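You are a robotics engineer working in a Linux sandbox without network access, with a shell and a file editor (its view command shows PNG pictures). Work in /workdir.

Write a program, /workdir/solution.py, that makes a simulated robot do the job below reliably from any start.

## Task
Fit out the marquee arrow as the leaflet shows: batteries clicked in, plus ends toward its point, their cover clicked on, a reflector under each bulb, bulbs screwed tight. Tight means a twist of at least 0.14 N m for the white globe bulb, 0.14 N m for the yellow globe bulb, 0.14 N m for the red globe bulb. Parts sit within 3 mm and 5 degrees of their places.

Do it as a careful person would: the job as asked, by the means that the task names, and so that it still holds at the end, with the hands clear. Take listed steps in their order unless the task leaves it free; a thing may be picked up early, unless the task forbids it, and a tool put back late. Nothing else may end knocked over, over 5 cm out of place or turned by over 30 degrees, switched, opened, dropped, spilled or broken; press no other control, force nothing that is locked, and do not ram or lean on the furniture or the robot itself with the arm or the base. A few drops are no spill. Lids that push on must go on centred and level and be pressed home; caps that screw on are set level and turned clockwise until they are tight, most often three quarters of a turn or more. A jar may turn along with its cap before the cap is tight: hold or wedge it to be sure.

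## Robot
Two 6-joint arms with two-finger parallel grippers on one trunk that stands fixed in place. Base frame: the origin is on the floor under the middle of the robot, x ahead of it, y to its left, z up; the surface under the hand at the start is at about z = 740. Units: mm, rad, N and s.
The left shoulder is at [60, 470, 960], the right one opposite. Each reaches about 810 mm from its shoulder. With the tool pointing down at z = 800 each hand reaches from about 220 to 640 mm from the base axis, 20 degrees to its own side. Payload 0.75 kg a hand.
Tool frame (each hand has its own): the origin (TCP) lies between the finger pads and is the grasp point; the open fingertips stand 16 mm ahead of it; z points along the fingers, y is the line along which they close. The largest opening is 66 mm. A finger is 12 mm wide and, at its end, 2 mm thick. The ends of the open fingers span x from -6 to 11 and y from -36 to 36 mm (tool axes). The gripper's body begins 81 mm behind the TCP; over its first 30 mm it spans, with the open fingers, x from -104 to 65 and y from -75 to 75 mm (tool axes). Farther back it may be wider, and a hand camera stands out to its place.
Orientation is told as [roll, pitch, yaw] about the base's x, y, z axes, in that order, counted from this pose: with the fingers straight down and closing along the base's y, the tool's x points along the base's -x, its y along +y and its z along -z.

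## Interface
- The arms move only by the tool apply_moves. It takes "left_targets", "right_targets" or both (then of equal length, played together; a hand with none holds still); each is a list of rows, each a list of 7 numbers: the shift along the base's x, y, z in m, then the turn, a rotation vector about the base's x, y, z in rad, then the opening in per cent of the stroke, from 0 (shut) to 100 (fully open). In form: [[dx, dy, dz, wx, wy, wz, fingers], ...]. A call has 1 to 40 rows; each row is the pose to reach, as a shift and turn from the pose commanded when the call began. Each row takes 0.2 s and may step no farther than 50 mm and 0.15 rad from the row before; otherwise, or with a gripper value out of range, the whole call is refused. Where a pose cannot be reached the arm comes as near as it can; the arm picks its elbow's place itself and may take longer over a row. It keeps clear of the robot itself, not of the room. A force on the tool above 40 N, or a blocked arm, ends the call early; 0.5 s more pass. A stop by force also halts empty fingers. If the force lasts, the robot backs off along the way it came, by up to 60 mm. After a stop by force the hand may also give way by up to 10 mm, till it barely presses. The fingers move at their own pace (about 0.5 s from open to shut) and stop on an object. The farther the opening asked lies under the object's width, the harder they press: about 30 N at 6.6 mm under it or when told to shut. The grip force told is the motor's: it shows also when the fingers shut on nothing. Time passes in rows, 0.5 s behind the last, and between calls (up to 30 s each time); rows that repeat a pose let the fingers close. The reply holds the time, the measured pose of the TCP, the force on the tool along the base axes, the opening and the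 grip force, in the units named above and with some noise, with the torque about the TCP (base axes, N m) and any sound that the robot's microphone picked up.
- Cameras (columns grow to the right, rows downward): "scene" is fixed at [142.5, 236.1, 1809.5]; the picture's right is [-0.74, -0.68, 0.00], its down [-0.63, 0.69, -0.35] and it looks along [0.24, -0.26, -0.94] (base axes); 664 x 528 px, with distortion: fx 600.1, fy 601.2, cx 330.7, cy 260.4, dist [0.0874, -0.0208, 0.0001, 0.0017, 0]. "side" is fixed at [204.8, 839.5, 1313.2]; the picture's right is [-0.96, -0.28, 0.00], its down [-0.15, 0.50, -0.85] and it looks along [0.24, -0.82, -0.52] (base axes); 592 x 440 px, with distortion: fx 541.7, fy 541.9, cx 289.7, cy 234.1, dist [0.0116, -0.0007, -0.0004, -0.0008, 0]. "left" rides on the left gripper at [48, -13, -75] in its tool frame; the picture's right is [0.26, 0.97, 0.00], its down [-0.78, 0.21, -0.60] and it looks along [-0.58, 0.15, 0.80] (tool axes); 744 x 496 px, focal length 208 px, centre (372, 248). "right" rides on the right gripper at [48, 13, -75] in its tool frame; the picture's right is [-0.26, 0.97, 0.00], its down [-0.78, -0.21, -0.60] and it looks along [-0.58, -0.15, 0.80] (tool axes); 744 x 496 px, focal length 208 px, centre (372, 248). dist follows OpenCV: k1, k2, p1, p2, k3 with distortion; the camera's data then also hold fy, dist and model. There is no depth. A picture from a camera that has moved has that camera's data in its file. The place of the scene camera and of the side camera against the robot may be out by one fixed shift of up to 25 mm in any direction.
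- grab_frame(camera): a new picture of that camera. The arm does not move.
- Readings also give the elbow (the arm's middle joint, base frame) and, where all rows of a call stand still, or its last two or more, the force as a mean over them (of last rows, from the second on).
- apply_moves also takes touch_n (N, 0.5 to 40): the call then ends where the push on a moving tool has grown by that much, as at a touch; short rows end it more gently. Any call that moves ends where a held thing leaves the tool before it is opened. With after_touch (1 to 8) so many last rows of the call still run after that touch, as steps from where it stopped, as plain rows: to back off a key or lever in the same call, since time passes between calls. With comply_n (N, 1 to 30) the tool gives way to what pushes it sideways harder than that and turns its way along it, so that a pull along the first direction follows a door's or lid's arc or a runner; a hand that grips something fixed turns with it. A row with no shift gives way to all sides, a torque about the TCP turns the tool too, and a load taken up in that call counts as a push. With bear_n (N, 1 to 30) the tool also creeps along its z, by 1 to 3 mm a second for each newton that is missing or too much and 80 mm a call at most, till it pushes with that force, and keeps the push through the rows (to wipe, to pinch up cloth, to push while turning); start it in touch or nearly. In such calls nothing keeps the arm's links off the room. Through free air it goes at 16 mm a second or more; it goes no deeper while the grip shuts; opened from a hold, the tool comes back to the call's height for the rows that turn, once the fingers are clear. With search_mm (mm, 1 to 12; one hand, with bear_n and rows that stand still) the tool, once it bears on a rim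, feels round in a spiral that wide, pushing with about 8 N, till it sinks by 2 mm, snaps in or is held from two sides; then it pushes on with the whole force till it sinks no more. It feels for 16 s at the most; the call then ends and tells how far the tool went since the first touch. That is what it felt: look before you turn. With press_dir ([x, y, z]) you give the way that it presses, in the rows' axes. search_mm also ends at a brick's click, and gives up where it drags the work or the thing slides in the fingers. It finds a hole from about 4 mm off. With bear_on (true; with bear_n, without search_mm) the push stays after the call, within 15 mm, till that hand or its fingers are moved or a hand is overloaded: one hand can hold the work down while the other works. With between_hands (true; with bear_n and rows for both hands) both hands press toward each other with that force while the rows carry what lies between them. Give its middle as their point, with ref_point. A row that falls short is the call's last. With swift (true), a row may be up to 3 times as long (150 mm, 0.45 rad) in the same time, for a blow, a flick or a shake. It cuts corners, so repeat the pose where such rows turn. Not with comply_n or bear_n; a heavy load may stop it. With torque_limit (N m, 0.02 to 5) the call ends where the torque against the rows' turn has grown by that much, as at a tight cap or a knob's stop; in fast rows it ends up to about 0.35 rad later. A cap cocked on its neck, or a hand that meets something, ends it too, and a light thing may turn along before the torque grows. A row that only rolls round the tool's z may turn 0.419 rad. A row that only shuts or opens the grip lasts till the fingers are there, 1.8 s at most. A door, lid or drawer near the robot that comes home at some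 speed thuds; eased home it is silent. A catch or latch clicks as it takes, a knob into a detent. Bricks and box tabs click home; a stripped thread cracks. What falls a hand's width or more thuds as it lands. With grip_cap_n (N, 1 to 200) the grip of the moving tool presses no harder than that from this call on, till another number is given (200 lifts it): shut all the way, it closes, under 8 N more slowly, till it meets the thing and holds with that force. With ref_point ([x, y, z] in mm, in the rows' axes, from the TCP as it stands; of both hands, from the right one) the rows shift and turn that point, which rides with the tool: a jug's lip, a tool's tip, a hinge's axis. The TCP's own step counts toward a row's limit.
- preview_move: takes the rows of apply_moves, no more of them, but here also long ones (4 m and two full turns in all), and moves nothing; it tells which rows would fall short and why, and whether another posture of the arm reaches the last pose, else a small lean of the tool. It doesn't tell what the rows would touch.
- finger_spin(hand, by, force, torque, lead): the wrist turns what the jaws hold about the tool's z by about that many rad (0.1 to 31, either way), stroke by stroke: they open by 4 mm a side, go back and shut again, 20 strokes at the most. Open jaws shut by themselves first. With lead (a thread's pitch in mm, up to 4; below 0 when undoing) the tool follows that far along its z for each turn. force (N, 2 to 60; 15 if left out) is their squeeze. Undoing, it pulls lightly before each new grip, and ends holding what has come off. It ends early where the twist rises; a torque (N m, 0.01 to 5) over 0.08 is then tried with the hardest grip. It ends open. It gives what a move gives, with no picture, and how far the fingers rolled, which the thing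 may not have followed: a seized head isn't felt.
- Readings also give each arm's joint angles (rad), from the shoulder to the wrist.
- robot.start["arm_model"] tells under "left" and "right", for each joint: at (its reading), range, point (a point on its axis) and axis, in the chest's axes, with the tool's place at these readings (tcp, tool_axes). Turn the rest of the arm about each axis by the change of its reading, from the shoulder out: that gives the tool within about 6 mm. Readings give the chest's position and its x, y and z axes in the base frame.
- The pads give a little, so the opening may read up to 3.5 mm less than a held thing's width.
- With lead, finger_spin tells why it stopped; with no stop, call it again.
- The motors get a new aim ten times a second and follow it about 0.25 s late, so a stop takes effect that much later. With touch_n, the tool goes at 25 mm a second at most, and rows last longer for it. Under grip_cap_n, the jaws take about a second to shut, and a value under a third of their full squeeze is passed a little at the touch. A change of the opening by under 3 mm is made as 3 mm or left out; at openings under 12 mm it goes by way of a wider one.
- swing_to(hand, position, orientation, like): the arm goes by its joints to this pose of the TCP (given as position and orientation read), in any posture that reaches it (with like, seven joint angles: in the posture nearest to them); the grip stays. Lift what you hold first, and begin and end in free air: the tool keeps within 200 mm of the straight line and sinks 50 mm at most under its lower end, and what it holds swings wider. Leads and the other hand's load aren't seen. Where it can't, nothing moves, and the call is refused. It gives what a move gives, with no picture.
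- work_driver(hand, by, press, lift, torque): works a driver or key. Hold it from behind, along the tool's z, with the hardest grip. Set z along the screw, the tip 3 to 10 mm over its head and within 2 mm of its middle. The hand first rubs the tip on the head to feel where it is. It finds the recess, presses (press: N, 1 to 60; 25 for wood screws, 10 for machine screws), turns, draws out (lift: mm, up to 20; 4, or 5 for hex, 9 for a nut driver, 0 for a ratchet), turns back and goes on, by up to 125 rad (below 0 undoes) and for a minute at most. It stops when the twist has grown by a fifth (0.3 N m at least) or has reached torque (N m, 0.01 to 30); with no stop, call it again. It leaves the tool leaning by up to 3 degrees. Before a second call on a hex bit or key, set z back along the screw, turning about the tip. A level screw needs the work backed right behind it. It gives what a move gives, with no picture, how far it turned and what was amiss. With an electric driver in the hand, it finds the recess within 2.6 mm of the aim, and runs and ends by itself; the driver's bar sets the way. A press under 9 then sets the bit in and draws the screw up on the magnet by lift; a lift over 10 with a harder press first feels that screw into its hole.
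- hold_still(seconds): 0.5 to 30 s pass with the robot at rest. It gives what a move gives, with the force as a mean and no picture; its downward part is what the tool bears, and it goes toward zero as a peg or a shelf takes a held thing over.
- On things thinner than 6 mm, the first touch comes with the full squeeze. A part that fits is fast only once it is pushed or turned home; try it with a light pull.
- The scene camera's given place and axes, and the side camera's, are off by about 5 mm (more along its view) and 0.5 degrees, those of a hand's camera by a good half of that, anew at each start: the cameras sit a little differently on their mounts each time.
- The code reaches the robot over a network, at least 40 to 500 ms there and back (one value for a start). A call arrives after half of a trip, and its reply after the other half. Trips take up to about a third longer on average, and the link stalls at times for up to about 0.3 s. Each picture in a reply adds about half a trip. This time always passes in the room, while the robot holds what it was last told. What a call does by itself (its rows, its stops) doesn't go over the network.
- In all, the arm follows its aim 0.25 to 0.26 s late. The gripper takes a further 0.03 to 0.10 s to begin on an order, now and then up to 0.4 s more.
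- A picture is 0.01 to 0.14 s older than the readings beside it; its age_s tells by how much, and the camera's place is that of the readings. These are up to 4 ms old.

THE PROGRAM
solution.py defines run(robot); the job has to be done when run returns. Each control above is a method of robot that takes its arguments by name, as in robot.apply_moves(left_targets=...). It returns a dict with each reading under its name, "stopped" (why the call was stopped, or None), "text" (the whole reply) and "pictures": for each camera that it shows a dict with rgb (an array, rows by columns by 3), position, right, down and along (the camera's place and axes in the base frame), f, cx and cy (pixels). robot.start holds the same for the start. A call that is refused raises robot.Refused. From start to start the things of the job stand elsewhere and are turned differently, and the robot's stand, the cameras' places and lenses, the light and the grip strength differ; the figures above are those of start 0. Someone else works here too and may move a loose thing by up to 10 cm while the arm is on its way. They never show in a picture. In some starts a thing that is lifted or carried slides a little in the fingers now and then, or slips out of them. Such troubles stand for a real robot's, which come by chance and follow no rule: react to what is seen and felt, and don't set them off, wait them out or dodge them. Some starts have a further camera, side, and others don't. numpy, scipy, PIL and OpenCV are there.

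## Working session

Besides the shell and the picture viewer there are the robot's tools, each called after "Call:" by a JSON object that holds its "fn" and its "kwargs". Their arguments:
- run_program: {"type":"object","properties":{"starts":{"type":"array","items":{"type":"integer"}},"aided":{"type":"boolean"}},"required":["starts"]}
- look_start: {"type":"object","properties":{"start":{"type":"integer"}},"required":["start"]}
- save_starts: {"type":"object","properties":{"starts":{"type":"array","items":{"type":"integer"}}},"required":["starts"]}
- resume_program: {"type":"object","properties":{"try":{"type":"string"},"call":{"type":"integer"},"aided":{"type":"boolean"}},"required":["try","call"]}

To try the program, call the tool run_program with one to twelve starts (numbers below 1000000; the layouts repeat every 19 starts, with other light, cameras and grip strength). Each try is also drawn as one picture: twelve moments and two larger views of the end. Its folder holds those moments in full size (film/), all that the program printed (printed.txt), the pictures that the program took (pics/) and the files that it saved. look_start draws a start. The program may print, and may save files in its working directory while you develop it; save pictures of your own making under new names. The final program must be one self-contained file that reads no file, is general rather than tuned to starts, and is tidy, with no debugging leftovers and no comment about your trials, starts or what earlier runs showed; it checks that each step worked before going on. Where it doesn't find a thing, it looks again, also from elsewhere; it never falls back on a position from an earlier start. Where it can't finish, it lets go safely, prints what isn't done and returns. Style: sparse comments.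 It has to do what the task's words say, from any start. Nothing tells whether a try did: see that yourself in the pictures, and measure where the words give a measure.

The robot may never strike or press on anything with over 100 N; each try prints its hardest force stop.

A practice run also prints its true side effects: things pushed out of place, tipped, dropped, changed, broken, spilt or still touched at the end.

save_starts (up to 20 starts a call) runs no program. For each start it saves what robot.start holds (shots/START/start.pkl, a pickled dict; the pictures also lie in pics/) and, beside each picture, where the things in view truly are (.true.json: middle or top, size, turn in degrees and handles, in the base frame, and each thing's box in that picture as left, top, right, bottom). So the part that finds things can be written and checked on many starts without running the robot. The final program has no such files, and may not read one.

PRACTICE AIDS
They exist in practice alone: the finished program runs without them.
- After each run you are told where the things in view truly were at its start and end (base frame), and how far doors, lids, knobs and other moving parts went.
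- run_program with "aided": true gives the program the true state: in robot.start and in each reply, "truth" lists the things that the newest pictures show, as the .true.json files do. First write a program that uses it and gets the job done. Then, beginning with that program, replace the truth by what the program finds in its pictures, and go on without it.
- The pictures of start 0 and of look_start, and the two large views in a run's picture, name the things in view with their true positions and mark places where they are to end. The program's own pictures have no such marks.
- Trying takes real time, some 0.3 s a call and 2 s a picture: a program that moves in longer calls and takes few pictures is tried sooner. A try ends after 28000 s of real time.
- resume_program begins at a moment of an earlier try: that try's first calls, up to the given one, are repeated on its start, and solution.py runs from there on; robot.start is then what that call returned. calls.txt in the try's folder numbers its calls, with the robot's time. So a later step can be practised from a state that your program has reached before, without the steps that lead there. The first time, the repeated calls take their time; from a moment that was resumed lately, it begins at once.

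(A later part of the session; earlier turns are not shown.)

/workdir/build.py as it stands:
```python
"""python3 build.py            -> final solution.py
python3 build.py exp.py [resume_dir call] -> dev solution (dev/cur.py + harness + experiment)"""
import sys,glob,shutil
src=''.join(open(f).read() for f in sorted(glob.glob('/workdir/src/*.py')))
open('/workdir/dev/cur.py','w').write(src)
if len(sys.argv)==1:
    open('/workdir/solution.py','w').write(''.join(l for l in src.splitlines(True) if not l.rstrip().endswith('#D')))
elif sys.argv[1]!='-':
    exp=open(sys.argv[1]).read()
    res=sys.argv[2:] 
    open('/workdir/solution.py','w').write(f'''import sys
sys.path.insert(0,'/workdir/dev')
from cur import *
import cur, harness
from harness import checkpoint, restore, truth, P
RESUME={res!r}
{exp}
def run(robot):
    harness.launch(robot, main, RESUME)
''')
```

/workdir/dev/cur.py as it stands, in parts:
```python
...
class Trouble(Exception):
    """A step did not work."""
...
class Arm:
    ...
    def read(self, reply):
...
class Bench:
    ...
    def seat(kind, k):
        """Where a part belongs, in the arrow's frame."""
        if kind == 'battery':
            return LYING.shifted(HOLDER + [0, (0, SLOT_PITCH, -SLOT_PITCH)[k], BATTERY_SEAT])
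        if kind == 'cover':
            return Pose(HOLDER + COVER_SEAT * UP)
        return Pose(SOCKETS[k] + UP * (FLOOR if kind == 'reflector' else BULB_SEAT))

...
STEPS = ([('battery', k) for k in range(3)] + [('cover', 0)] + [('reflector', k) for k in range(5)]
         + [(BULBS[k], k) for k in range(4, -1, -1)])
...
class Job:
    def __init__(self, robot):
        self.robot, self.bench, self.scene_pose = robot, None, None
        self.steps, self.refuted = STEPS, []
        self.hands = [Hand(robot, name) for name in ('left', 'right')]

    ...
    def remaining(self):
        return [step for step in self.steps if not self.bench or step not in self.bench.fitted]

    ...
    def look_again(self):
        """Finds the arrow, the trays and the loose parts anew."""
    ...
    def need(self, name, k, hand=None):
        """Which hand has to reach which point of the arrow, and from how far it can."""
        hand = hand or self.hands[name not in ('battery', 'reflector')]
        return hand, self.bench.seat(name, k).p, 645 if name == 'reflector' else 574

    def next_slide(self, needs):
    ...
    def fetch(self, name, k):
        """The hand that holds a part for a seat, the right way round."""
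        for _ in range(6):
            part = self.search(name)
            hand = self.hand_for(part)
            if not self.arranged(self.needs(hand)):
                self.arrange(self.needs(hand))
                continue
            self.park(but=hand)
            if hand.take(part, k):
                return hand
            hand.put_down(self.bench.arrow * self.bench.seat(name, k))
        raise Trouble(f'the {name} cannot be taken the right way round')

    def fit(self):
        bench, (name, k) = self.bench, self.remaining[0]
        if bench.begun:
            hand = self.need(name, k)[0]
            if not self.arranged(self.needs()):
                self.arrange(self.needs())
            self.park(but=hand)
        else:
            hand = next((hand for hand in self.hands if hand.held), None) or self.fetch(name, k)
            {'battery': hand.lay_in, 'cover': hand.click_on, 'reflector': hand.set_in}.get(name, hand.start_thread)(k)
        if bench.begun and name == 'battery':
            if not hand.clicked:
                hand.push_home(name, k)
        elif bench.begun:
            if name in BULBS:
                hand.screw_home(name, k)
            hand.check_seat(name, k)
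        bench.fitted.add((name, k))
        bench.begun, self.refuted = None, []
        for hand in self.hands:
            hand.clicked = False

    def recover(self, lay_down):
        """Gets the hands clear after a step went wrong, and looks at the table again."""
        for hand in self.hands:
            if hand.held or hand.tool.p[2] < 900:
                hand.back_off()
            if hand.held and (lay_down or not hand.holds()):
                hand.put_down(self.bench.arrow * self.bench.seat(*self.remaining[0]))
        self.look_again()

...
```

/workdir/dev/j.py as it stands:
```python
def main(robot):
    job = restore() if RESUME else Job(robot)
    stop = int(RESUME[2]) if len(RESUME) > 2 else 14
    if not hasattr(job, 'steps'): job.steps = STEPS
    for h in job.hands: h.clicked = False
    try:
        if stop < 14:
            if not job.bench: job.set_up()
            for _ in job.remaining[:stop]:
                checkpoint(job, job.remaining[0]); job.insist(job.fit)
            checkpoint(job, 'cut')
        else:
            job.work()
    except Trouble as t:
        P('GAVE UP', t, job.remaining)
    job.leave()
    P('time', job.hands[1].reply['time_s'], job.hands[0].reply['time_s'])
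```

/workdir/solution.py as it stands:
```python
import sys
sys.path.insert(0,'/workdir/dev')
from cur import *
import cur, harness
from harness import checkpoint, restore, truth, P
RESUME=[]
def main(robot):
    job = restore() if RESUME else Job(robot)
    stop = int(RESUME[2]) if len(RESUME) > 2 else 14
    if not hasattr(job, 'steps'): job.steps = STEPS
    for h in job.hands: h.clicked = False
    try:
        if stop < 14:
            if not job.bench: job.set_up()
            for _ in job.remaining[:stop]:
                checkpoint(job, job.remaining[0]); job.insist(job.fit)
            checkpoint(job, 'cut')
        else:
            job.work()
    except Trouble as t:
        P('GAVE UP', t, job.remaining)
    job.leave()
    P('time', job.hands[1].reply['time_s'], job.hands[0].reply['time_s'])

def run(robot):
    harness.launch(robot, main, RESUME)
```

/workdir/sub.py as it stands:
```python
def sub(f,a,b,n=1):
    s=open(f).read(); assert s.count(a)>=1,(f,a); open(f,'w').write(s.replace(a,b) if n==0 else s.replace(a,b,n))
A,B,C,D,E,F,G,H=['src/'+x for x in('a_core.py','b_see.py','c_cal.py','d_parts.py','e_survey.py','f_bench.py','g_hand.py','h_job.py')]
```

```bash
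cd /workdir && cat > tmp/e19.py <<'EOF'
from sub import *
sub(H, "        self.steps, self.refuted = STEPS, []\n", "        self.steps, self.refuted, self.put_downs = STEPS, [], 0\n")
sub(H, '''        """Which hand has to reach which point of the arrow, and from how far it can."""
        hand = hand or self.hands[name not in ('battery', 'reflector')]
        return hand, self.bench.seat(name, k).p, 645 if name == 'reflector' else 574
''', '''        """Which hand has to reach which point of the arrow, and from how far; with a reflector it may lean."""
        hand = hand or self.hands[name not in ('battery', 'reflector')]
        return hand, self.bench.seat(name, k).p, 574 + max(70 - 25 * self.put_downs, 0) * (name == 'reflector')
''')
sub(H, '''            hand.put_down(self.bench.arrow * self.bench.seat(name, k))
        raise Trouble(f'the {name} cannot be taken the right way round')
''', '''            self.put_down(hand)
        raise Trouble(f'the {name} cannot be taken the right way round')

    def put_down(self, hand):
        self.put_downs += 1
        hand.put_down(self.bench.arrow * self.bench.seat(*self.remaining[0]))
''')
sub(H, '''                hand.put_down(self.bench.arrow * self.bench.seat(*self.remaining[0]))
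        self.look_again()''', '''                self.put_down(hand)
        self.look_again()''')
sub(H, "        bench.begun, self.refuted = None, []\n", "        bench.begun, self.refuted, self.put_downs = None, [], 0\n")
EOF
python3 -c "import sys; sys.path.insert(0,'/workdir'); exec(open('tmp/e19.py').read())"; sed -i "s/    if not hasattr(job, 'steps'): job.steps = STEPS/    if not hasattr(job, 'put_downs'): job.put_downs = 0/" dev/j.py; python3 build.py dev/j.py 043_start108 324 3
```

```text
(no output)
```

Call:
{"fn": "resume_program", "kwargs": {"try": "043_start108", "call": 324, "aided": true}}

```text
start 108: the program ran to its end; ended at 626 s after 105 calls; force stops 0; side effects: none; picture: runs/044_start108/film.png
truly, at the start (base frame, mm): red marquee arrow middle [527.0, -133.0, 752.0], turned -90.0 degrees; silver reflector middle [471.0, 300.0, 752.0], turned 90.0 degrees; silver reflector middle [471.0, 222.0, 752.0], turned 90.0 degrees; silver reflector middle [472.0, 144.0, 752.0], turned 90.0 degrees; silver reflector middle [566.0, 264.0, 752.0], turned 90.0 degrees; silver reflector middle [604.0, 181.0, 752.0], turned -35.0 degrees; green battery middle [386.0, 292.0, 751.0], turned -90.0 degrees; green battery middle [386.0, 222.0, 751.0], turned 90.0 degrees; green battery middle [387.0, 152.0, 751.0], turned -90.0 degrees; battery cover middle [399.0, -459.0, 754.0], turned -91.0 degrees; white globe bulb middle [485.0, -500.0, 775.0], turned 89.0 degrees; white globe bulb middle [681.0, -369.0, 755.0], turned 163.0 degrees; yellow globe bulb middle [575.0, -535.0, 775.0], turned 89.0 degrees; yellow globe bulb middle [486.0, -420.0, 775.0], turned 89.0 degrees; red globe bulb middle [576.0, -461.0, 775.0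], turned 89.0 degrees; bulb tray middle [486.0, -460.0, 749.0], turned -91.0 degrees
truly, at the end (base frame, mm): red marquee arrow middle [433.0, -87.0, 752.0], turned 146.0 degrees; silver reflector middle [490.0, -125.0, 753.0], turned -31.0 degrees; silver reflector middle [431.0, -86.0, 753.0], turned -14.0 degrees; silver reflector middle [362.0, -93.0, 753.0], turned -164.0 degrees; silver reflector middle [411.0, -19.0, 753.0], turned 36.0 degrees; silver reflector middle [339.0, -25.0, 753.0], turned -119.0 degrees; green battery middle [548.0, -163.0, 756.0], turned 146.0 degrees; green battery middle [538.0, -178.0, 756.0], turned 145.0 degrees; green battery middle [558.0, -148.0, 757.0], turned 146.0 degrees; battery cover middle [548.0, -164.0, 769.0], turned -34.0 degrees; white globe bulb middle [485.0, -500.0, 775.0], turned 89.0 degrees; white globe bulb middle [681.0, -369.0, 755.0], turned 163.0 degrees; yellow globe bulb middle [575.0, -535.0, 775.0], turned 89.0 degrees; yellow globe bulb middle [486.0, -420.0, 775.0], turned 89.0 degrees; red globe bulb middle [576.0, -461.0, 775.0], turned 89.0 degrees; bulb tray middle [486.0, -460.0, 749.0], turned -91.0 degrees
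```

```bash
cd /workdir && python3 build.py dev/j.py; cp -r src tmp/src_045
```

```text
(no output)
```

Call:
{"fn": "run_program", "kwargs": {"starts": [110,111,112,113,114,115,116,117,118,119,120,121], "aided": true}}

```text
start 110: the program ran to its end; ended at 1265 s after 786 calls; force stops 0; side effects: none; picture: runs/045_start110/film.png
truly, at the start (base frame, mm): red marquee arrow middle [508.0, 11.0, 752.0], turned 172.0 degrees; silver reflector middle [474.0, 422.0, 752.0], turned 92.0 degrees; silver reflector middle [476.0, 344.0, 752.0], turned 92.0 degrees; silver reflector middle [478.0, 266.0, 752.0], turned 92.0 degrees; silver reflector middle [570.0, 388.0, 752.0], turned 92.0 degrees; silver reflector middle [572.0, 304.0, 752.0], turned 92.0 degrees; green battery middle [389.0, 411.0, 751.0], turned -88.0 degrees; green battery middle [391.0, 341.0, 751.0], turned 92.0 degrees; green battery middle [393.0, 271.0, 751.0], turned -88.0 degrees; battery cover middle [401.0, -305.0, 754.0], turned -90.0 degrees; white globe bulb middle [488.0, -345.0, 775.0], turned 90.0 degrees; white globe bulb middle [727.0, -312.0, 755.0], turned 176.0 degrees; yellow globe bulb middle [578.0, -379.0, 775.0], turned 90.0 degrees; yellow globe bulb middle [488.0, -265.0, 775.0], turned 90.0 degrees; red globe bulb middle [448.0, -208.0, 766.0], turned -117.0 degrees; reflector tray middle [501.0, 344.0, 746.0], turned -88.0 degrees
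truly, at the end (base frame, mm): red marquee arrow middle [489.0, 8.0, 752.0], turned 171.0 degrees; silver reflector middle [555.0, -3.0, 753.0], turned 112.0 degrees; silver reflector middle [486.0, 8.0, 753.0], turned 92.0 degrees; silver reflector middle [427.0, -26.0, 753.0], turned 173.0 degrees; silver reflector middle [440.0, 62.0, 753.0], turned 42.0 degrees; silver reflector middle [378.0, 26.0, 753.0], turned 32.0 degrees; green battery middle [625.0, -14.0, 756.0], turned 170.0 degrees; green battery middle [622.0, -32.0, 756.0], turned 170.0 degrees; green battery middle [628.0, 4.0, 756.0], turned 170.0 degrees; battery cover middle [625.0, -14.0, 769.0], turned -9.0 degrees; white globe bulb middle [487.0, 9.0, 781.0], turned -59.0 degrees; white globe bulb middle [556.0, -3.0, 781.0], turned -41.0 degrees; yellow globe bulb middle [426.0, -27.0, 781.0], turned -59.0 degrees; yellow globe bulb middle [441.0, 62.0, 781.0], turned -71.0 degrees; red globe bulb middle [378.0, 27.0, 781.0], turned -25.0 degrees; reflector tray middle [501.0, 344.0, 746.0], turned -88.0 degrees

start 111: the program ran to its end; ended at 1541 s after 801 calls; force stops 0; side effects: none; picture: runs/045_start111/film.png
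truly, at the start (base frame, mm): red marquee arrow middle [472.0, 77.0, 752.0], turned -85.0 degrees; silver reflector middle [421.0, 498.0, 752.0], turned 91.0 degrees; silver reflector middle [422.0, 420.0, 752.0], turned 91.0 degrees; silver reflector middle [423.0, 342.0, 752.0], turned 91.0 degrees; silver reflector middle [516.0, 463.0, 752.0], turned 91.0 degrees; silver reflector middle [517.0, 379.0, 752.0], turned 91.0 degrees; green battery middle [336.0, 489.0, 751.0], turned -89.0 degrees; green battery middle [337.0, 419.0, 751.0], turned 91.0 degrees; green battery middle [338.0, 349.0, 751.0], turned -89.0 degrees; battery cover middle [366.0, -213.0, 754.0], turned -91.0 degrees; white globe bulb middle [438.0, -295.0, 775.0], turned 90.0 degrees; white globe bulb middle [528.0, -181.0, 775.0], turned 90.0 degrees; yellow globe bulb middle [528.0, -329.0, 775.0], turned 90.0 degrees; yellow globe bulb middle [438.0, -215.0, 775.0], turned 90.0 degrees; red globe bulb middle [688.0, -272.0, 755.0], turned -170.0 degrees; reflector tray middle [447.0, 420.0, 746.0], turned -89.0 degrees
truly, at the end (base frame, mm): red marquee arrow middle [447.0, 59.0, 752.0], turned -81.0 degrees; silver reflector middle [436.0, 126.0, 753.0], turned -79.0 degrees; silver reflector middle [447.0, 57.0, 753.0], turned -19.0 degrees; silver reflector middle [500.0, 11.0, 753.0], turned -80.0 degrees; silver reflector middle [411.0, -4.0, 753.0], turned -19.0 degrees; silver reflector middle [464.0, -52.0, 753.0], turned 29.0 degrees; green battery middle [426.0, 195.0, 756.0], turned -81.0 degrees; green battery middle [443.0, 198.0, 756.0], turned -82.0 degrees; green battery middle [408.0, 193.0, 757.0], turned -82.0 degrees; battery cover middle [426.0, 195.0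, 769.0], turned -81.0 degrees; white globe bulb middle [447.0, 57.0, 781.0], turned -130.0 degrees; white globe bulb middle [436.0, 126.0, 781.0], turned -109.0 degrees; yellow globe bulb middle [500.0, 11.0, 781.0], turned -50.0 degrees; yellow globe bulb middle [411.0, -3.0, 781.0], turned -80.0 degrees; red globe bulb middle [465.0, -51.0, 781.0], turned 42.0 degrees; reflector tray middle [446.0, 420.0, 746.0], turned -89.0 degrees
Trying again: stopped in row 6 (right hand): the held thing left the tool; the commanded pose is now the measured one

start 112: the program ran to its end; ended at 1280 s after 829 calls; force stops 0; side effects: none; picture: runs/045_start112/film.png
truly, at the start (base frame, mm): red marquee arrow middle [429.0, 44.0, 752.0], turned -90.0 degrees; silver reflector middle [375.0, 462.0, 752.0], turned 87.0 degrees; silver reflector middle [371.0, 384.0, 752.0], turned 87.0 degrees; silver reflector middle [367.0, 306.0, 752.0], turned 87.0 degrees; silver reflector middle [468.0, 421.0, 752.0], turned 87.0 degrees; silver reflector middle [464.0, 337.0, 752.0], turned 87.0 degrees; green battery middle [290.0, 458.0, 751.0], turned -93.0 degrees; green battery middle [286.0, 388.0, 751.0], turned 87.0 degrees; green battery middle [282.0, 318.0, 751.0], turned -93.0 degrees; battery cover middle [325.0, -304.0, 754.0], turned -86.0 degrees; white globe bulb middle [416.0, -338.0, 775.0], turned 93.0 degrees; white globe bulb middle [362.0, -289.0, 766.0], turned -8.0 degrees; yellow globe bulb middle [507.0, -367.0, 775.0], turned 93.0 degrees; yellow globe bulb middle [411.0, -258.0, 775.0], turned 93.0 degrees; red globe bulb middle [537.0, -273.0, 773.0], turned -113.0 degrees; reflector tray middle [396.0, 383.0, 746.0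], turned -93.0 degrees
truly, at the end (base frame, mm): red marquee arrow middle [401.0, 30.0, 752.0], turned -88.0 degrees; silver reflector middle [448.0, -24.0, 753.0], turned -32.0 degrees; silver reflector middle [398.0, 98.0, 753.0], turned -18.0 degrees; silver reflector middle [401.0, 28.0, 753.0], turned 20.0 degrees; silver reflector middle [359.0, -29.0, 753.0], turned -44.0 degrees; silver reflector middle [405.0, -83.0, 753.0], turned -11.0 degrees; green battery middle [396.0, 168.0, 756.0], turned -88.0 degrees; green battery middle [414.0, 168.0, 757.0], turned -89.0 degrees; green battery middle [378.0, 167.0, 756.0], turned -89.0 degrees; battery cover middle [396.0, 168.0, 769.0], turned 92.0 degrees; white globe bulb middle [399.0, 98.0, 781.0], turned -85.0 degrees; white globe bulb middle [402.0, 28.0, 781.0], turned 139.0 degrees; yellow globe bulb middle [449.0, -25.0, 781.0], turned -105.0 degrees; yellow globe bulb middle [359.0, -28.0, 781.0], turned -114.0 degrees; red globe bulb middle [406.0, -82.0, 781.0], turned 28.0 degrees; reflector tray middle [396.0, 383.0, 746.0], turned -93.0 degrees

start 113: the program ran to its end; ended at 1360 s after 818 calls; force stops 0; side effects: none; picture: runs/045_start113/film.png
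truly, at the start (base frame, mm): red marquee arrow middle [453.0, -77.0, 752.0], turned -91.0 degrees; silver reflector middle [376.0, 377.0, 752.0], turned 84.0 degrees; silver reflector middle [367.0, 300.0, 752.0], turned 84.0 degrees; silver reflector middle [359.0, 222.0, 752.0], turned 84.0 degrees; silver reflector middle [467.0, 293.0, 752.0], turned -139.0 degrees; silver reflector middle [485.0, 216.0, 752.0], turned 163.0 degrees; green battery middle [290.0, 378.0, 751.0], turned -96.0 degrees; green battery middle [283.0, 309.0, 751.0], turned 84.0 degrees; green battery middle [275.0, 239.0, 751.0], turned -96.0 degrees; battery cover middle [308.0, -358.0, 754.0], turned -48.0 degrees; white globe bulb middle [388.0, -445.0, 775.0], turned 90.0 degrees; white globe bulb middle [560.0, -434.0, 755.0], turned -75.0 degrees; yellow globe bulb middle [478.0, -479.0, 775.0], turned 90.0 degrees; yellow globe bulb middle [388.0, -365.0, 775.0], turned 90.0 degrees; red globe bulb middle [478.0, -405.0, 775.0], turned 90.0 degrees; bulb tray middle [388.0, -405.0, 749.0], turned -90.0 degrees
truly, at the end (base frame, mm): red marquee arrow middle [435.0, -60.0, 752.0], turned -88.0 degrees; silver reflector middle [432.0, 7.0, 753.0], turned 45.0 degrees; silver reflector middle [435.0, -62.0, 753.0], turned -25.0 degrees; silver reflector middle [482.0, -114.0, 753.0], turned 85.0 degrees; silver reflector middle [392.0, -118.0, 753.0], turned 122.0 degrees; silver reflector middle [439.0, -172.0, 753.0], turned 115.0 degrees; green battery middle [429.0, 78.0, 756.0], turned -89.0 degrees; green battery middle [447.0, 78.0, 757.0], turned -89.0 degrees; green battery middle [411.0, 77.0, 756.0], turned -88.0 degrees; battery cover middle [429.0, 78.0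, 769.0], turned -89.0 degrees; white globe bulb middle [432.0, 8.0, 781.0], turned -78.0 degrees; white globe bulb middle [435.0, -62.0, 781.0], turned -174.0 degrees; yellow globe bulb middle [482.0, -114.0, 781.0], turned -98.0 degrees; yellow globe bulb middle [392.0, -118.0, 781.0], turned -108.0 degrees; red globe bulb middle [439.0, -172.0, 781.0], turned -108.0 degrees; bulb tray middle [387.0, -405.0, 749.0], turned -90.0 degrees

start 114: the program ran to its end; ended at 1368 s after 886 calls; force stops 0; side effects: none; picture: runs/045_start114/film.png
truly, at the start (base frame, mm): red marquee arrow middle [523.0, -23.0, 752.0], turned -95.0 degrees; silver reflector middle [457.0, 395.0, 752.0], turned 90.0 degrees; silver reflector middle [457.0, 317.0, 752.0], turned 90.0 degrees; silver reflector middle [458.0, 239.0, 752.0], turned 90.0 degrees; silver reflector middle [573.0, 343.0, 752.0], turned 12.0 degrees; silver reflector middle [587.0, 251.0, 752.0], turned -27.0 degrees; green battery middle [372.0, 386.0, 751.0], turned -90.0 degrees; green battery middle [372.0, 316.0, 751.0], turned 90.0 degrees; green battery middle [373.0, 246.0, 751.0], turned -90.0 degrees; battery cover middle [401.0, -355.0, 754.0], turned -90.0 degrees; white globe bulb middle [488.0, -395.0, 775.0], turned 90.0 degrees; white globe bulb middle [690.0, -273.0, 755.0], turned 143.0 degrees; yellow globe bulb middle [578.0, -429.0, 775.0], turned 90.0 degrees; yellow globe bulb middle [488.0, -315.0, 775.0], turned 90.0 degrees; red globe bulb middle [578.0, -355.0, 775.0], turned 90.0 degrees; reflector tray middle [482.0, 317.0, 746.0], turned -90.0 degrees
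truly, at the end (base frame, mm): red marquee arrow middle [514.0, -17.0, 752.0], turned -90.0 degrees; silver reflector middle [514.0, 52.0, 753.0], turned 22.0 degrees; silver reflector middle [514.0, -18.0, 753.0], turned -40.0 degrees; silver reflector middle [559.0, -72.0, 753.0], turned 23.0 degrees; silver reflector middle [469.0, -72.0, 753.0], turned -98.0 degrees; silver reflector middle [513.0, -128.0, 753.0], turned 179.0 degrees; green battery middle [514.0, 121.0, 756.0], turned -90.0 degrees; green battery middle [532.0, 121.0, 756.0], turned -91.0 degrees; green battery middle [496.0, 121.0, 756.0], turned -91.0 degrees; battery cover middle [514.0, 121.0, 769.0], turned 90.0 degrees; white globe bulb middle [514.0, -19.0, 781.0], turned -99.0 degrees; white globe bulb middle [514.0, 51.0, 781.0], turned -142.0 degrees; yellow globe bulb middle [558.0, -73.0, 781.0], turned -90.0 degrees; yellow globe bulb middle [468.0, -72.0, 781.0], turned -108.0 degrees; red globe bulb middle [513.0, -129.0, 781.0], turned -110.0 degrees; bulb tray middle [487.0, -356.0, 749.0], turned -90.0 degrees
Trying again: the reflector is not where it was seen
Trying again: the white bulb is not seen in the hand
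Trying again: the white bulb is not seen in the hand
Trying again: the bulb is not in its socket

start 115: the program ran to its end; ended at 1539 s after 752 calls; force stops 0; side effects: none; picture: runs/045_start115/film.png
truly, at the start (base frame, mm): red marquee arrow middle [446.0, 20.0, 752.0], turned -93.0 degrees; silver reflector middle [363.0, 443.0, 752.0], turned 90.0 degrees; silver reflector middle [363.0, 365.0, 752.0], turned 90.0 degrees; silver reflector middle [363.0, 287.0, 752.0], turned 90.0 degrees; silver reflector middle [482.0, 427.0, 752.0], turned -34.0 degrees; silver reflector middle [458.0, 323.0, 752.0], turned 90.0 degrees; green battery middle [278.0, 435.0, 751.0], turned -90.0 degrees; green battery middle [278.0, 365.0, 751.0], turned 90.0 degrees; green battery middle [278.0, 295.0, 751.0], turned -90.0 degrees; battery cover middle [301.0, -305.0, 754.0], turned -90.0 degrees; white globe bulb middle [388.0, -345.0, 775.0], turned 90.0 degrees; white globe bulb middle [478.0, -231.0, 775.0], turned 90.0 degrees; yellow globe bulb middle [478.0, -379.0, 775.0], turned 90.0 degrees; yellow globe bulb middle [388.0, -265.0, 775.0], turned 90.0 degrees; red globe bulb middle [543.0, -223.0, 755.0], turned 168.0 degrees; bulb tray middle [388.0, -305.0, 749.0], turned -90.0 degrees
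truly, at the end (base frame, mm): red marquee arrow middle [427.0, 18.0, 752.0], turned -100.0 degrees; silver reflector middle [439.0, 85.0, 753.0], turned -111.0 degrees; silver reflector middle [428.0, 16.0, 753.0], turned 159.0 degrees; silver reflector middle [462.0, -46.0, 753.0], turned -101.0 degrees; silver reflector middle [407.0, -92.0, 753.0], turned -25.0 degrees; silver reflector middle [373.0, -29.0, 753.0], turned 159.0 degrees; green battery middle [452.0, 154.0, 756.0], turned -101.0 degrees; green battery middle [470.0, 150.0, 756.0], turned -102.0 degrees; green battery middle [434.0, 157.0, 756.0], turned -101.0 degrees; battery cover middle [452.0, 154.0, 769.0], turned -101.0 degrees; white globe bulb middle [427.0, 16.0, 781.0], turned 32.0 degrees; white globe bulb middle [439.0, 85.0, 781.0], turned 9.0 degrees; yellow globe bulb middle [461.0, -45.0, 781.0], turned 39.0 degrees; yellow globe bulb middle [373.0, -29.0, 781.0], turned 30.0 degrees; red globe bulb middle [407.0, -92.0, 781.0], turned 92.0 degrees; reflector tray middle [388.0, 365.0, 746.0], turned -90.0 degrees

start 116: the program ran to its end; ended at 1515 s after 811 calls; force stops 0; side effects: none; picture: runs/045_start116/film.png
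truly, at the start (base frame, mm): red marquee arrow middle [457.0, 23.0, 752.0], turned -178.0 degrees; silver reflector middle [420.0, 406.0, 752.0], turned 90.0 degrees; silver reflector middle [420.0, 328.0, 752.0], turned 90.0 degrees; silver reflector middle [419.0, 250.0, 752.0], turned 90.0 degrees; silver reflector middle [515.0, 369.0, 752.0], turned 90.0 degrees; silver reflector middle [559.0, 291.0, 752.0], turned -156.0 degrees; green battery middle [335.0, 398.0, 751.0], turned -90.0 degrees; green battery middle [335.0, 328.0, 751.0], turned 90.0 degrees; green battery middle [334.0, 258.0, 751.0], turned -90.0 degrees; battery cover middle [359.0, -311.0, 754.0], turned -117.0 degrees; white globe bulb middle [447.0, -393.0, 775.0], turned 91.0 degrees; white globe bulb middle [572.0, -274.0, 773.0], turned -58.0 degrees; yellow globe bulb middle [538.0, -425.0, 775.0], turned 91.0 degrees; yellow globe bulb middle [446.0, -313.0, 775.0], turned 91.0 degrees; red globe bulb middle [537.0, -351.0, 775.0], turned 91.0 degrees; reflector tray middle [445.0, 328.0, 746.0], turned -90.0 degrees
truly, at the end (base frame, mm): red marquee arrow middle [440.0, 16.0, 752.0], turned 176.0 degrees; silver reflector middle [508.0, 11.0, 753.0], turned 111.0 degrees; silver reflector middle [438.0, 16.0, 753.0], turned 75.0 degrees; silver reflector middle [380.0, -25.0, 753.0], turned 177.0 degrees; silver reflector middle [386.0, 65.0, 753.0], turned 66.0 degrees; silver reflector middle [327.0, 24.0, 753.0], turned 157.0 degrees; green battery middle [577.0, 7.0, 756.0], turned 176.0 degrees; green battery middle [576.0, -11.0, 756.0], turned 175.0 degrees; green battery middle [578.0, 25.0, 756.0], turned 177.0 degrees; battery cover middle [577.0, 7.0, 769.0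], turned 176.0 degrees; white globe bulb middle [438.0, 17.0, 781.0], turned -32.0 degrees; white globe bulb middle [507.0, 12.0, 781.0], turned 156.0 degrees; yellow globe bulb middle [380.0, -25.0, 781.0], turned -22.0 degrees; yellow globe bulb middle [387.0, 65.0, 781.0], turned -42.0 degrees; red globe bulb middle [328.0, 24.0, 781.0], turned -30.0 degrees; bulb tray middle [445.0, -353.0, 749.0], turned -89.0 degrees

start 117: the program ran to its end; ended at 65 s after 31 calls; force stops 0; side effects: none; picture: runs/045_start117/film.png
truly, at the start (base frame, mm): red marquee arrow middle [463.0, -20.0, 752.0], turned -90.0 degrees; silver reflector middle [440.0, 422.0, 752.0], turned 80.0 degrees; silver reflector middle [426.0, 345.0, 752.0], turned 80.0 degrees; silver reflector middle [413.0, 268.0, 752.0], turned 80.0 degrees; silver reflector middle [527.0, 370.0, 752.0], turned 80.0 degrees; silver reflector middle [513.0, 287.0, 752.0], turned 80.0 degrees; green battery middle [355.0, 429.0, 751.0], turned -100.0 degrees; green battery middle [343.0, 360.0, 751.0], turned 80.0 degrees; green battery middle [330.0, 291.0, 751.0], turned -100.0 degrees; battery cover middle [350.0, -353.0, 754.0], turned -89.0 degrees; white globe bulb middle [437.0, -392.0, 775.0], turned 91.0 degrees; white globe bulb middle [649.0, -269.0, 755.0], turned -109.0 degrees; yellow globe bulb middle [528.0, -424.0, 775.0], turned 91.0 degrees; yellow globe bulb middle [436.0, -312.0, 775.0], turned 91.0 degrees; red globe bulb middle [526.0, -350.0, 775.0], turned 91.0 degrees; bulb tray middle [436.0, -352.0, 749.0], turned -89.0 degrees
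truly, at the end (base frame, mm): red marquee arrow middle [463.0, -20.0, 752.0], turned -90.0 degrees; silver reflector middle [440.0, 422.0, 752.0], turned 80.0 degrees; silver reflector middle [426.0, 345.0, 752.0], turned 80.0 degrees; silver reflector middle [413.0, 268.0, 752.0], turned 80.0 degrees; silver reflector middle [527.0, 370.0, 752.0], turned 80.0 degrees; silver reflector middle [513.0, 287.0, 752.0], turned 80.0 degrees; green battery middle [355.0, 429.0, 751.0], turned -100.0 degrees; green battery middle [343.0, 360.0, 751.0], turned 80.0 degrees; green battery middle [330.0, 291.0, 751.0], turned -100.0 degrees; battery cover middle [350.0, -353.0, 754.0], turned -89.0 degrees; white globe bulb middle [437.0, -392.0, 775.0], turned 91.0 degrees; white globe bulb middle [649.0, -269.0, 755.0], turned -109.0 degrees; yellow globe bulb middle [528.0, -424.0, 775.0], turned 91.0 degrees; yellow globe bulb middle [436.0, -312.0, 775.0], turned 91.0 degrees; red globe bulb middle [526.0, -350.0, 775.0], turned 91.0 degrees; bulb tray middle [436.0, -352.0, 749.0], turned -89.0 degrees

start 118: the program ran to its end; ended at 1176 s after 792 calls; force stops 0; side effects: none; picture: runs/045_start118/film.png
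truly, at the start (base frame, mm): red marquee arrow middle [413.0, -20.0, 752.0], turned -90.0 degrees; silver reflector middle [366.0, 392.0, 752.0], turned 90.0 degrees; silver reflector middle [365.0, 314.0, 752.0], turned 90.0 degrees; silver reflector middle [365.0, 236.0, 752.0], turned 90.0 degrees; silver reflector middle [498.0, 343.0, 752.0], turned -150.0 degrees; silver reflector middle [460.0, 271.0, 752.0], turned 90.0 degrees; green battery middle [281.0, 384.0, 751.0], turned -90.0 degrees; green battery middle [280.0, 314.0, 751.0], turned 90.0 degrees; green battery middle [280.0, 244.0, 751.0], turned -90.0 degrees; battery cover middle [317.0, -327.0, 754.0], turned -80.0 degrees; white globe bulb middle [388.0, -395.0, 775.0], turned 90.0 degrees; white globe bulb middle [550.0, -263.0, 755.0], turned 94.0 degrees; yellow globe bulb middle [478.0, -429.0, 775.0], turned 90.0 degrees; yellow globe bulb middle [388.0, -315.0, 775.0], turned 90.0 degrees; red globe bulb middle [627.0, -331.0, 762.0], turned 160.0 degrees; bulb tray middle [388.0, -355.0, 749.0], turned -90.0 degrees
truly, at the end (base frame, mm): red marquee arrow middle [397.0, -18.0, 752.0], turned -81.0 degrees; silver reflector middle [386.0, 49.0, 753.0], turned 28.0 degrees; silver reflector middle [397.0, -20.0, 753.0], turned -14.0 degrees; silver reflector middle [449.0, -66.0, 753.0], turned 117.0 degrees; silver reflector middle [413.0, -129.0, 753.0], turned 109.0 degrees; silver reflector middle [360.0, -79.0, 753.0], turned -15.0 degrees; green battery middle [376.0, 118.0, 756.0], turned -82.0 degrees; green battery middle [394.0, 121.0, 756.0], turned -83.0 degrees; green battery middle [358.0, 116.0, 756.0], turned -82.0 degrees; battery cover middle [376.0, 118.0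, 769.0], turned -81.0 degrees; white globe bulb middle [387.0, 49.0, 781.0], turned -72.0 degrees; white globe bulb middle [397.0, -20.0, 781.0], turned 178.0 degrees; yellow globe bulb middle [450.0, -67.0, 781.0], turned -92.0 degrees; yellow globe bulb middle [361.0, -80.0, 781.0], turned -102.0 degrees; red globe bulb middle [414.0, -129.0, 781.0], turned -168.0 degrees; bulb tray middle [387.0, -355.0, 749.0], turned -90.0 degrees

start 119: the program ran to its end; ended at 1251 s after 826 calls; force stops 0; side effects: none; picture: runs/045_start119/film.png
truly, at the start (base frame, mm): red marquee arrow middle [418.0, -21.0, 752.0], turned -89.0 degrees; silver reflector middle [363.0, 393.0, 752.0], turned 90.0 degrees; silver reflector middle [363.0, 315.0, 752.0], turned 90.0 degrees; silver reflector middle [363.0, 237.0, 752.0], turned 90.0 degrees; silver reflector middle [497.0, 364.0, 752.0], turned -142.0 degrees; silver reflector middle [491.0, 253.0, 752.0], turned -152.0 degrees; green battery middle [278.0, 385.0, 751.0], turned -90.0 degrees; green battery middle [278.0, 315.0, 751.0], turned 90.0 degrees; green battery middle [278.0, 245.0, 751.0], turned -90.0 degrees; battery cover middle [338.0, -360.0, 754.0], turned -87.0 degrees; white globe bulb middle [427.0, -395.0, 775.0], turned 93.0 degrees; white globe bulb middle [345.0, -291.0, 759.0], turned -74.0 degrees; yellow globe bulb middle [519.0, -423.0, 775.0], turned 93.0 degrees; yellow globe bulb middle [422.0, -315.0, 775.0], turned 93.0 degrees; red globe bulb middle [514.0, -350.0, 775.0], turned 93.0 degrees; reflector tray middle [388.0, 315.0, 746.0], turned -90.0 degrees
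truly, at the end (base frame, mm): red marquee arrow middle [407.0, -29.0, 752.0], turned -90.0 degrees; silver reflector middle [406.0, 39.0, 753.0], turned 30.0 degrees; silver reflector middle [407.0, -31.0, 753.0], turned 18.0 degrees; silver reflector middle [452.0, -85.0, 753.0], turned -90.0 degrees; silver reflector middle [362.0, -86.0, 753.0], turned 138.0 degrees; silver reflector middle [408.0, -141.0, 753.0], turned 135.0 degrees; green battery middle [406.0, 109.0, 756.0], turned -90.0 degrees; green battery middle [424.0, 109.0, 757.0], turned -90.0 degrees; green battery middle [388.0, 109.0, 756.0], turned -90.0 degrees; battery cover middle [406.0, 109.0, 769.0], turned -90.0 degrees; white globe bulb middle [406.0, 39.0, 781.0], turned -46.0 degrees; white globe bulb middle [407.0, -31.0, 781.0], turned 155.0 degrees; yellow globe bulb middle [452.0, -85.0, 781.0], turned -46.0 degrees; yellow globe bulb middle [362.0, -86.0, 781.0], turned -66.0 degrees; red globe bulb middle [408.0, -141.0, 781.0], turned -66.0 degrees; orange t-shirt middle [547.0, -640.0, 775.0], its own corners (two of the hem, then the upper outer ends) [[466.0, -635.0, 742.0], [542.0, -617.0, 741.0], [563.0, -738.0, 741.0], [486.0, -567.0, 743.0]], the middle of its top edge [639.0, -693.0, 742.0], 17% lying open

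start 120: the program ran to its end; ended at 1565 s after 839 calls; force stops 0; side effects: none; picture: runs/045_start120/film.png
truly, at the start (base frame, mm): red marquee arrow middle [514.0, 31.0, 752.0], turned -92.0 degrees; silver reflector middle [409.0, 490.0, 752.0], turned 96.0 degrees; silver reflector middle [417.0, 412.0, 752.0], turned 96.0 degrees; silver reflector middle [425.0, 335.0, 752.0], turned 96.0 degrees; silver reflector middle [507.0, 464.0, 752.0], turned 96.0 degrees; silver reflector middle [516.0, 380.0, 752.0], turned 96.0 degrees; green battery middle [326.0, 474.0, 751.0], turned -84.0 degrees; green battery middle [332.0, 404.0, 751.0], turned 96.0 degrees; green battery middle [339.0, 334.0, 751.0], turned -84.0 degrees; battery cover middle [366.0, -305.0, 754.0], turned -92.0 degrees; white globe bulb middle [451.0, -349.0, 775.0], turned 88.0 degrees; white globe bulb middle [622.0, -233.0, 766.0], turned -10.0 degrees; yellow globe bulb middle [540.0, -386.0, 775.0], turned 88.0 degrees; yellow globe bulb middle [454.0, -269.0, 775.0], turned 88.0 degrees; red globe bulb middle [487.0, -204.0, 776.0], turned 74.0 degrees; reflector tray middle [442.0, 415.0, 746.0], turned -84.0 degrees
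truly, at the end (base frame, mm): red marquee arrow middle [489.0, 19.0, 752.0], turned -101.0 degrees; silver reflector middle [502.0, 86.0, 753.0], turned 75.0 degrees; silver reflector middle [488.0, 17.0, 753.0], turned 148.0 degrees; silver reflector middle [522.0, -45.0, 753.0], turned -102.0 degrees; silver reflector middle [433.0, -28.0, 753.0], turned 145.0 degrees; silver reflector middle [467.0, -91.0, 753.0], turned 99.0 degrees; green battery middle [514.0, 155.0, 756.0], turned -101.0 degrees; green battery middle [532.0, 151.0, 756.0], turned -101.0 degrees; green battery middle [496.0, 158.0, 756.0], turned -101.0 degrees; battery cover middle [514.0, 155.0, 769.0], turned 79.0 degrees; white globe bulb middle [488.0, 17.0, 781.0], turned 17.0 degrees; white globe bulb middle [501.0, 86.0, 781.0], turned -94.0 degrees; yellow globe bulb middle [522.0, -44.0, 781.0], turned 37.0 degrees; yellow globe bulb middle [434.0, -28.0, 781.0], turned 24.0 degrees; red globe bulb middle [468.0, -91.0, 781.0], turned 3.0 degrees; reflector tray middle [441.0, 415.0, 746.0], turned -84.0 degrees

start 121: the program ran to its end; ended at 1499 s after 830 calls; force stops 0; side effects: none; picture: runs/045_start121/film.png
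truly, at the start (base frame, mm): red marquee arrow middle [431.0, 21.0, 752.0], turned -88.0 degrees; silver reflector middle [370.0, 454.0, 752.0], turned 88.0 degrees; silver reflector middle [368.0, 376.0, 752.0], turned 88.0 degrees; silver reflector middle [366.0, 298.0, 752.0], turned 88.0 degrees; silver reflector middle [498.0, 404.0, 752.0], turned 165.0 degrees; silver reflector middle [465.0, 320.0, 752.0], turned -173.0 degrees; green battery middle [285.0, 448.0, 751.0], turned -92.0 degrees; green battery middle [283.0, 378.0, 751.0], turned 88.0 degrees; green battery middle [281.0, 308.0, 751.0], turned -92.0 degrees; battery cover middle [285.0, -270.0, 754.0], turned 168.0 degrees; white globe bulb middle [383.0, -345.0, 775.0], turned 90.0 degrees; white globe bulb middle [648.0, -305.0, 755.0], turned 91.0 degrees; yellow globe bulb middle [473.0, -379.0, 775.0], turned 90.0 degrees; yellow globe bulb middle [383.0, -265.0, 775.0], turned 90.0 degrees; red globe bulb middle [555.0, -215.0, 755.0], turned 69.0 degrees; reflector tray middle [393.0, 375.0, 746.0], turned -92.0 degrees
truly, at the end (base frame, mm): red marquee arrow middle [417.0, 31.0, 752.0], turned -83.0 degrees; silver reflector middle [410.0, 99.0, 753.0], turned -36.0 degrees; silver reflector middle [430.0, -80.0, 753.0], turned 179.0 degrees; silver reflector middle [417.0, 29.0, 753.0], turned 25.0 degrees; silver reflector middle [379.0, -29.0, 753.0], turned 42.0 degrees; silver reflector middle [468.0, -19.0, 753.0], turned 139.0 degrees; green battery middle [401.0, 168.0, 756.0], turned -84.0 degrees; green battery middle [419.0, 170.0, 756.0], turned -85.0 degrees; green battery middle [383.0, 166.0, 757.0], turned -84.0 degrees; battery cover middle [401.0, 168.0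, 769.0], turned 96.0 degrees; white globe bulb middle [417.0, 29.0, 781.0], turned -103.0 degrees; white globe bulb middle [409.0, 98.0, 781.0], turned -70.0 degrees; yellow globe bulb middle [468.0, -20.0, 781.0], turned -102.0 degrees; yellow globe bulb middle [379.0, -30.0, 781.0], turned -113.0 degrees; red globe bulb middle [430.0, -80.0, 781.0], turned 149.0 degrees; reflector tray middle [394.0, 377.0, 746.0], turned -92.0 degrees
Trying again: stopped in row 7 (left hand): the held thing left the tool; the commanded pose is now the measured one
Trying again: stopped in row 14 (left hand): the held thing left the tool; the commanded pose is now the measured one
```

```bash
cd /workdir && W=190 ./trc 045_start117; cat runs/045_start117/printed.txt; W=190 ./tt 045_start114 10 4 | cut -c1-170
```

```text
[17] calibrated left 6 3
[31] GAVE UP the arm fell short [('battery', 0), ('battery', 1), ('battery', 2), ('cover', 0), ('reflector', 0), ('reflector', 1), ('reflector', 2), ('reflector', 3), ('reflector', 4), ('red
[31] time 65.2 36
[31] end; real 63 s cpu 7 s
[213] held [7.89 -0.19 25.22] [-0.16 0. -0.99] moved [0.33 -0.07 -0.4 -4.9 6.44 0.71] 1 46
[213] arrow [0.11 -0.2 0.16 -0. 0.43 -0.86] 0.889 184
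[215] held [7.98 -0.26 25.05] [-0.16 -0. -0.99] moved [0.09 -0.06 -0.16 -1.82 1.79 0.3] 0.957 44
[215] arrow [0.17 -0.29 0.13 -0.71 0.25 0.17] 0.876 177
[219] peck 0 [-0.05 -1.03 11.95] [0.8 -1.8 1.8]
[220] set [-0.32 -0.91 -0.01] [-4.2 6.1 4.5]
[224] arrow [-0.45 0.37 0.2 0.03 0.47 -0.22] 0.862 200
[224] seated reflector 1 [0.36 -0.57 -0.29 0.45 1.67 0.] 0.861 62 TRUE [480, 56, 753] y63 t0
[224] checkpoint ('reflector', 2)
[226] inspect reflector [441.7 244.08 761.01] [0. 0. 1.] from [-11.25 3.75 17.] 0 0 TRUE [526, 297, 752] y87 t0
[226] TROUBLE the reflector is not where it was seen
[229] scene arrow [473.59 57.03 0.26] 0.97 False had [473.25 57.52 0.26] TRUE [478, 56, 752] y15 t0
[229] trays [-1.44 -0.03 0.] [0.02 0.05 0.]
[231] inspect reflector [520.64 297.34 743.76] [0.01 0. 1.] from [0.08 -0.4 -0.25] 1 54 TRUE [526, 297, 752] y87 t0
[231] grasp [522.1 297.4 768.04] slant 0.143 axis in hand [-0.15 -0. -0.99] True 48 62
--
[699] arrow [0.11 -0.16 0. -2.14 1.5 -0.63] 0.91 142
[702] peck 3 [-0.82 1.9 11.23] [0.9 -0.5 6.5]
[705] peck 4 [-0.77 -0.18 10.9] [-1.4 -4.9 5.1]
[710] peck 5 [-0.31 1.42 10.95] [-1.7 -3.9 4.1]
[712] held [-1.26 0.38 5.21] [-0.64 -0.13 -0.76] moved [0.14 0.48 -0.65 -10.83 22.29 8.45] 0.436 17
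[712] arrow [0.26 0.17 0.19 -1.81 1.37 0.79] 0.875 140
[714] peck 6 [-1.5 0.4 11.06] [-1.4 -6.6 5.8]
[718] peck 7 [1.09 0.14 10.78] [-2.7 -5.7 4.8]
[720] peck 8 [0.38 2.48 10.79] [-0.3 -0.7 5.3]
[722] held [-1.72 0.36 4.49] [-0.64 -0.14 -0.76] moved [-0.46 -0.03 -0.72 -10.77 1.81 9.62] 0.359 14
[722] TROUBLE the white bulb is not seen in the hand
[725] scene arrow [382.07 -62.74 -1.15] 0.954 False had [381.89 -63.1 -1.15] TRUE [386, -64, 752] y-66 t0
[725] trays [-0.02 -0. -0.] [-1.1 0.15 -0.]
[727] held [-1.58 0.61 4.87] [-0.64 -0.15 -0.76] moved [-0.32 0.23 -0.33 -15.15 -2. 12.99] 0.41 16
[727] arrow [-0.26 -0.17 -0.17 -0.43 1.76 -1.87] 0.947 126
[729] held [-1.89 0.17 5.49] [-0.63 -0.16 -0.76] moved [-0.31 -0.44 0.61 -9.37 -6.71 8.19] 0.475 19
[729] arrow [0.23 -0.64 0.22 -0.89 3.3 0.32] 0.96 119
[733] peck 0 [-1.12 1.46 10.62] [-3.6 -6.3 5.]
[736] peck 1 [0.21 1.13 10.53] [-0.5 0.3 4.7]
[741] peck 2 [0.41 2.2 10.15] [-2.9 -6.2 3.9]
[742] turn 1.12 0.393 [6.2 0.55 -2.14] [-3.6 -10.7 4.5] [0.04 0.01 0.1] 35.4
[744] held [-1.07 0.38 1.55] [-0.65 -0.14 -0.75] moved [0.81 0.21 -3.94 15.11 17.52 -13.99] 0.359 14
[746] TROUBLE the white bulb is not seen in the hand
[749] scene arrow [382.05 -62.79 -1.15] 0.962 False had [382.04 -63.55 -1.15] TRUE [386, -64, 752] y-66 t0
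[749] trays [-0.03 -0.02 0.] [-0.02 -0.16 0.]
[754] arrow [-0.06 -0.44 -0.42 0.74 0.78 -0.93] 0.739 122
[754] regrip [1.54 0.02 0.57] 0.222 8 TRUE [399, -16, 768] y-24 t117
[754] TROUBLE the bulb is not in its socket
[758] scene arrow [382.02 -62.76 -1.15] 0.942 False had [381.99 -63.23 -1.15] TRUE [386, -64, 752] y-66 t0
[758] trays [0.02 0.03 0.] [0.01 -0.22 -0.]
[760] globe [390.47 -22.14 765.34] from [0.13 -0.67 6.86] 0.639 23 TRUE [399, -16, 768] y-24 t117
[760] axis [-0.5 -0.81 -0.29] 106.9 12.8
```

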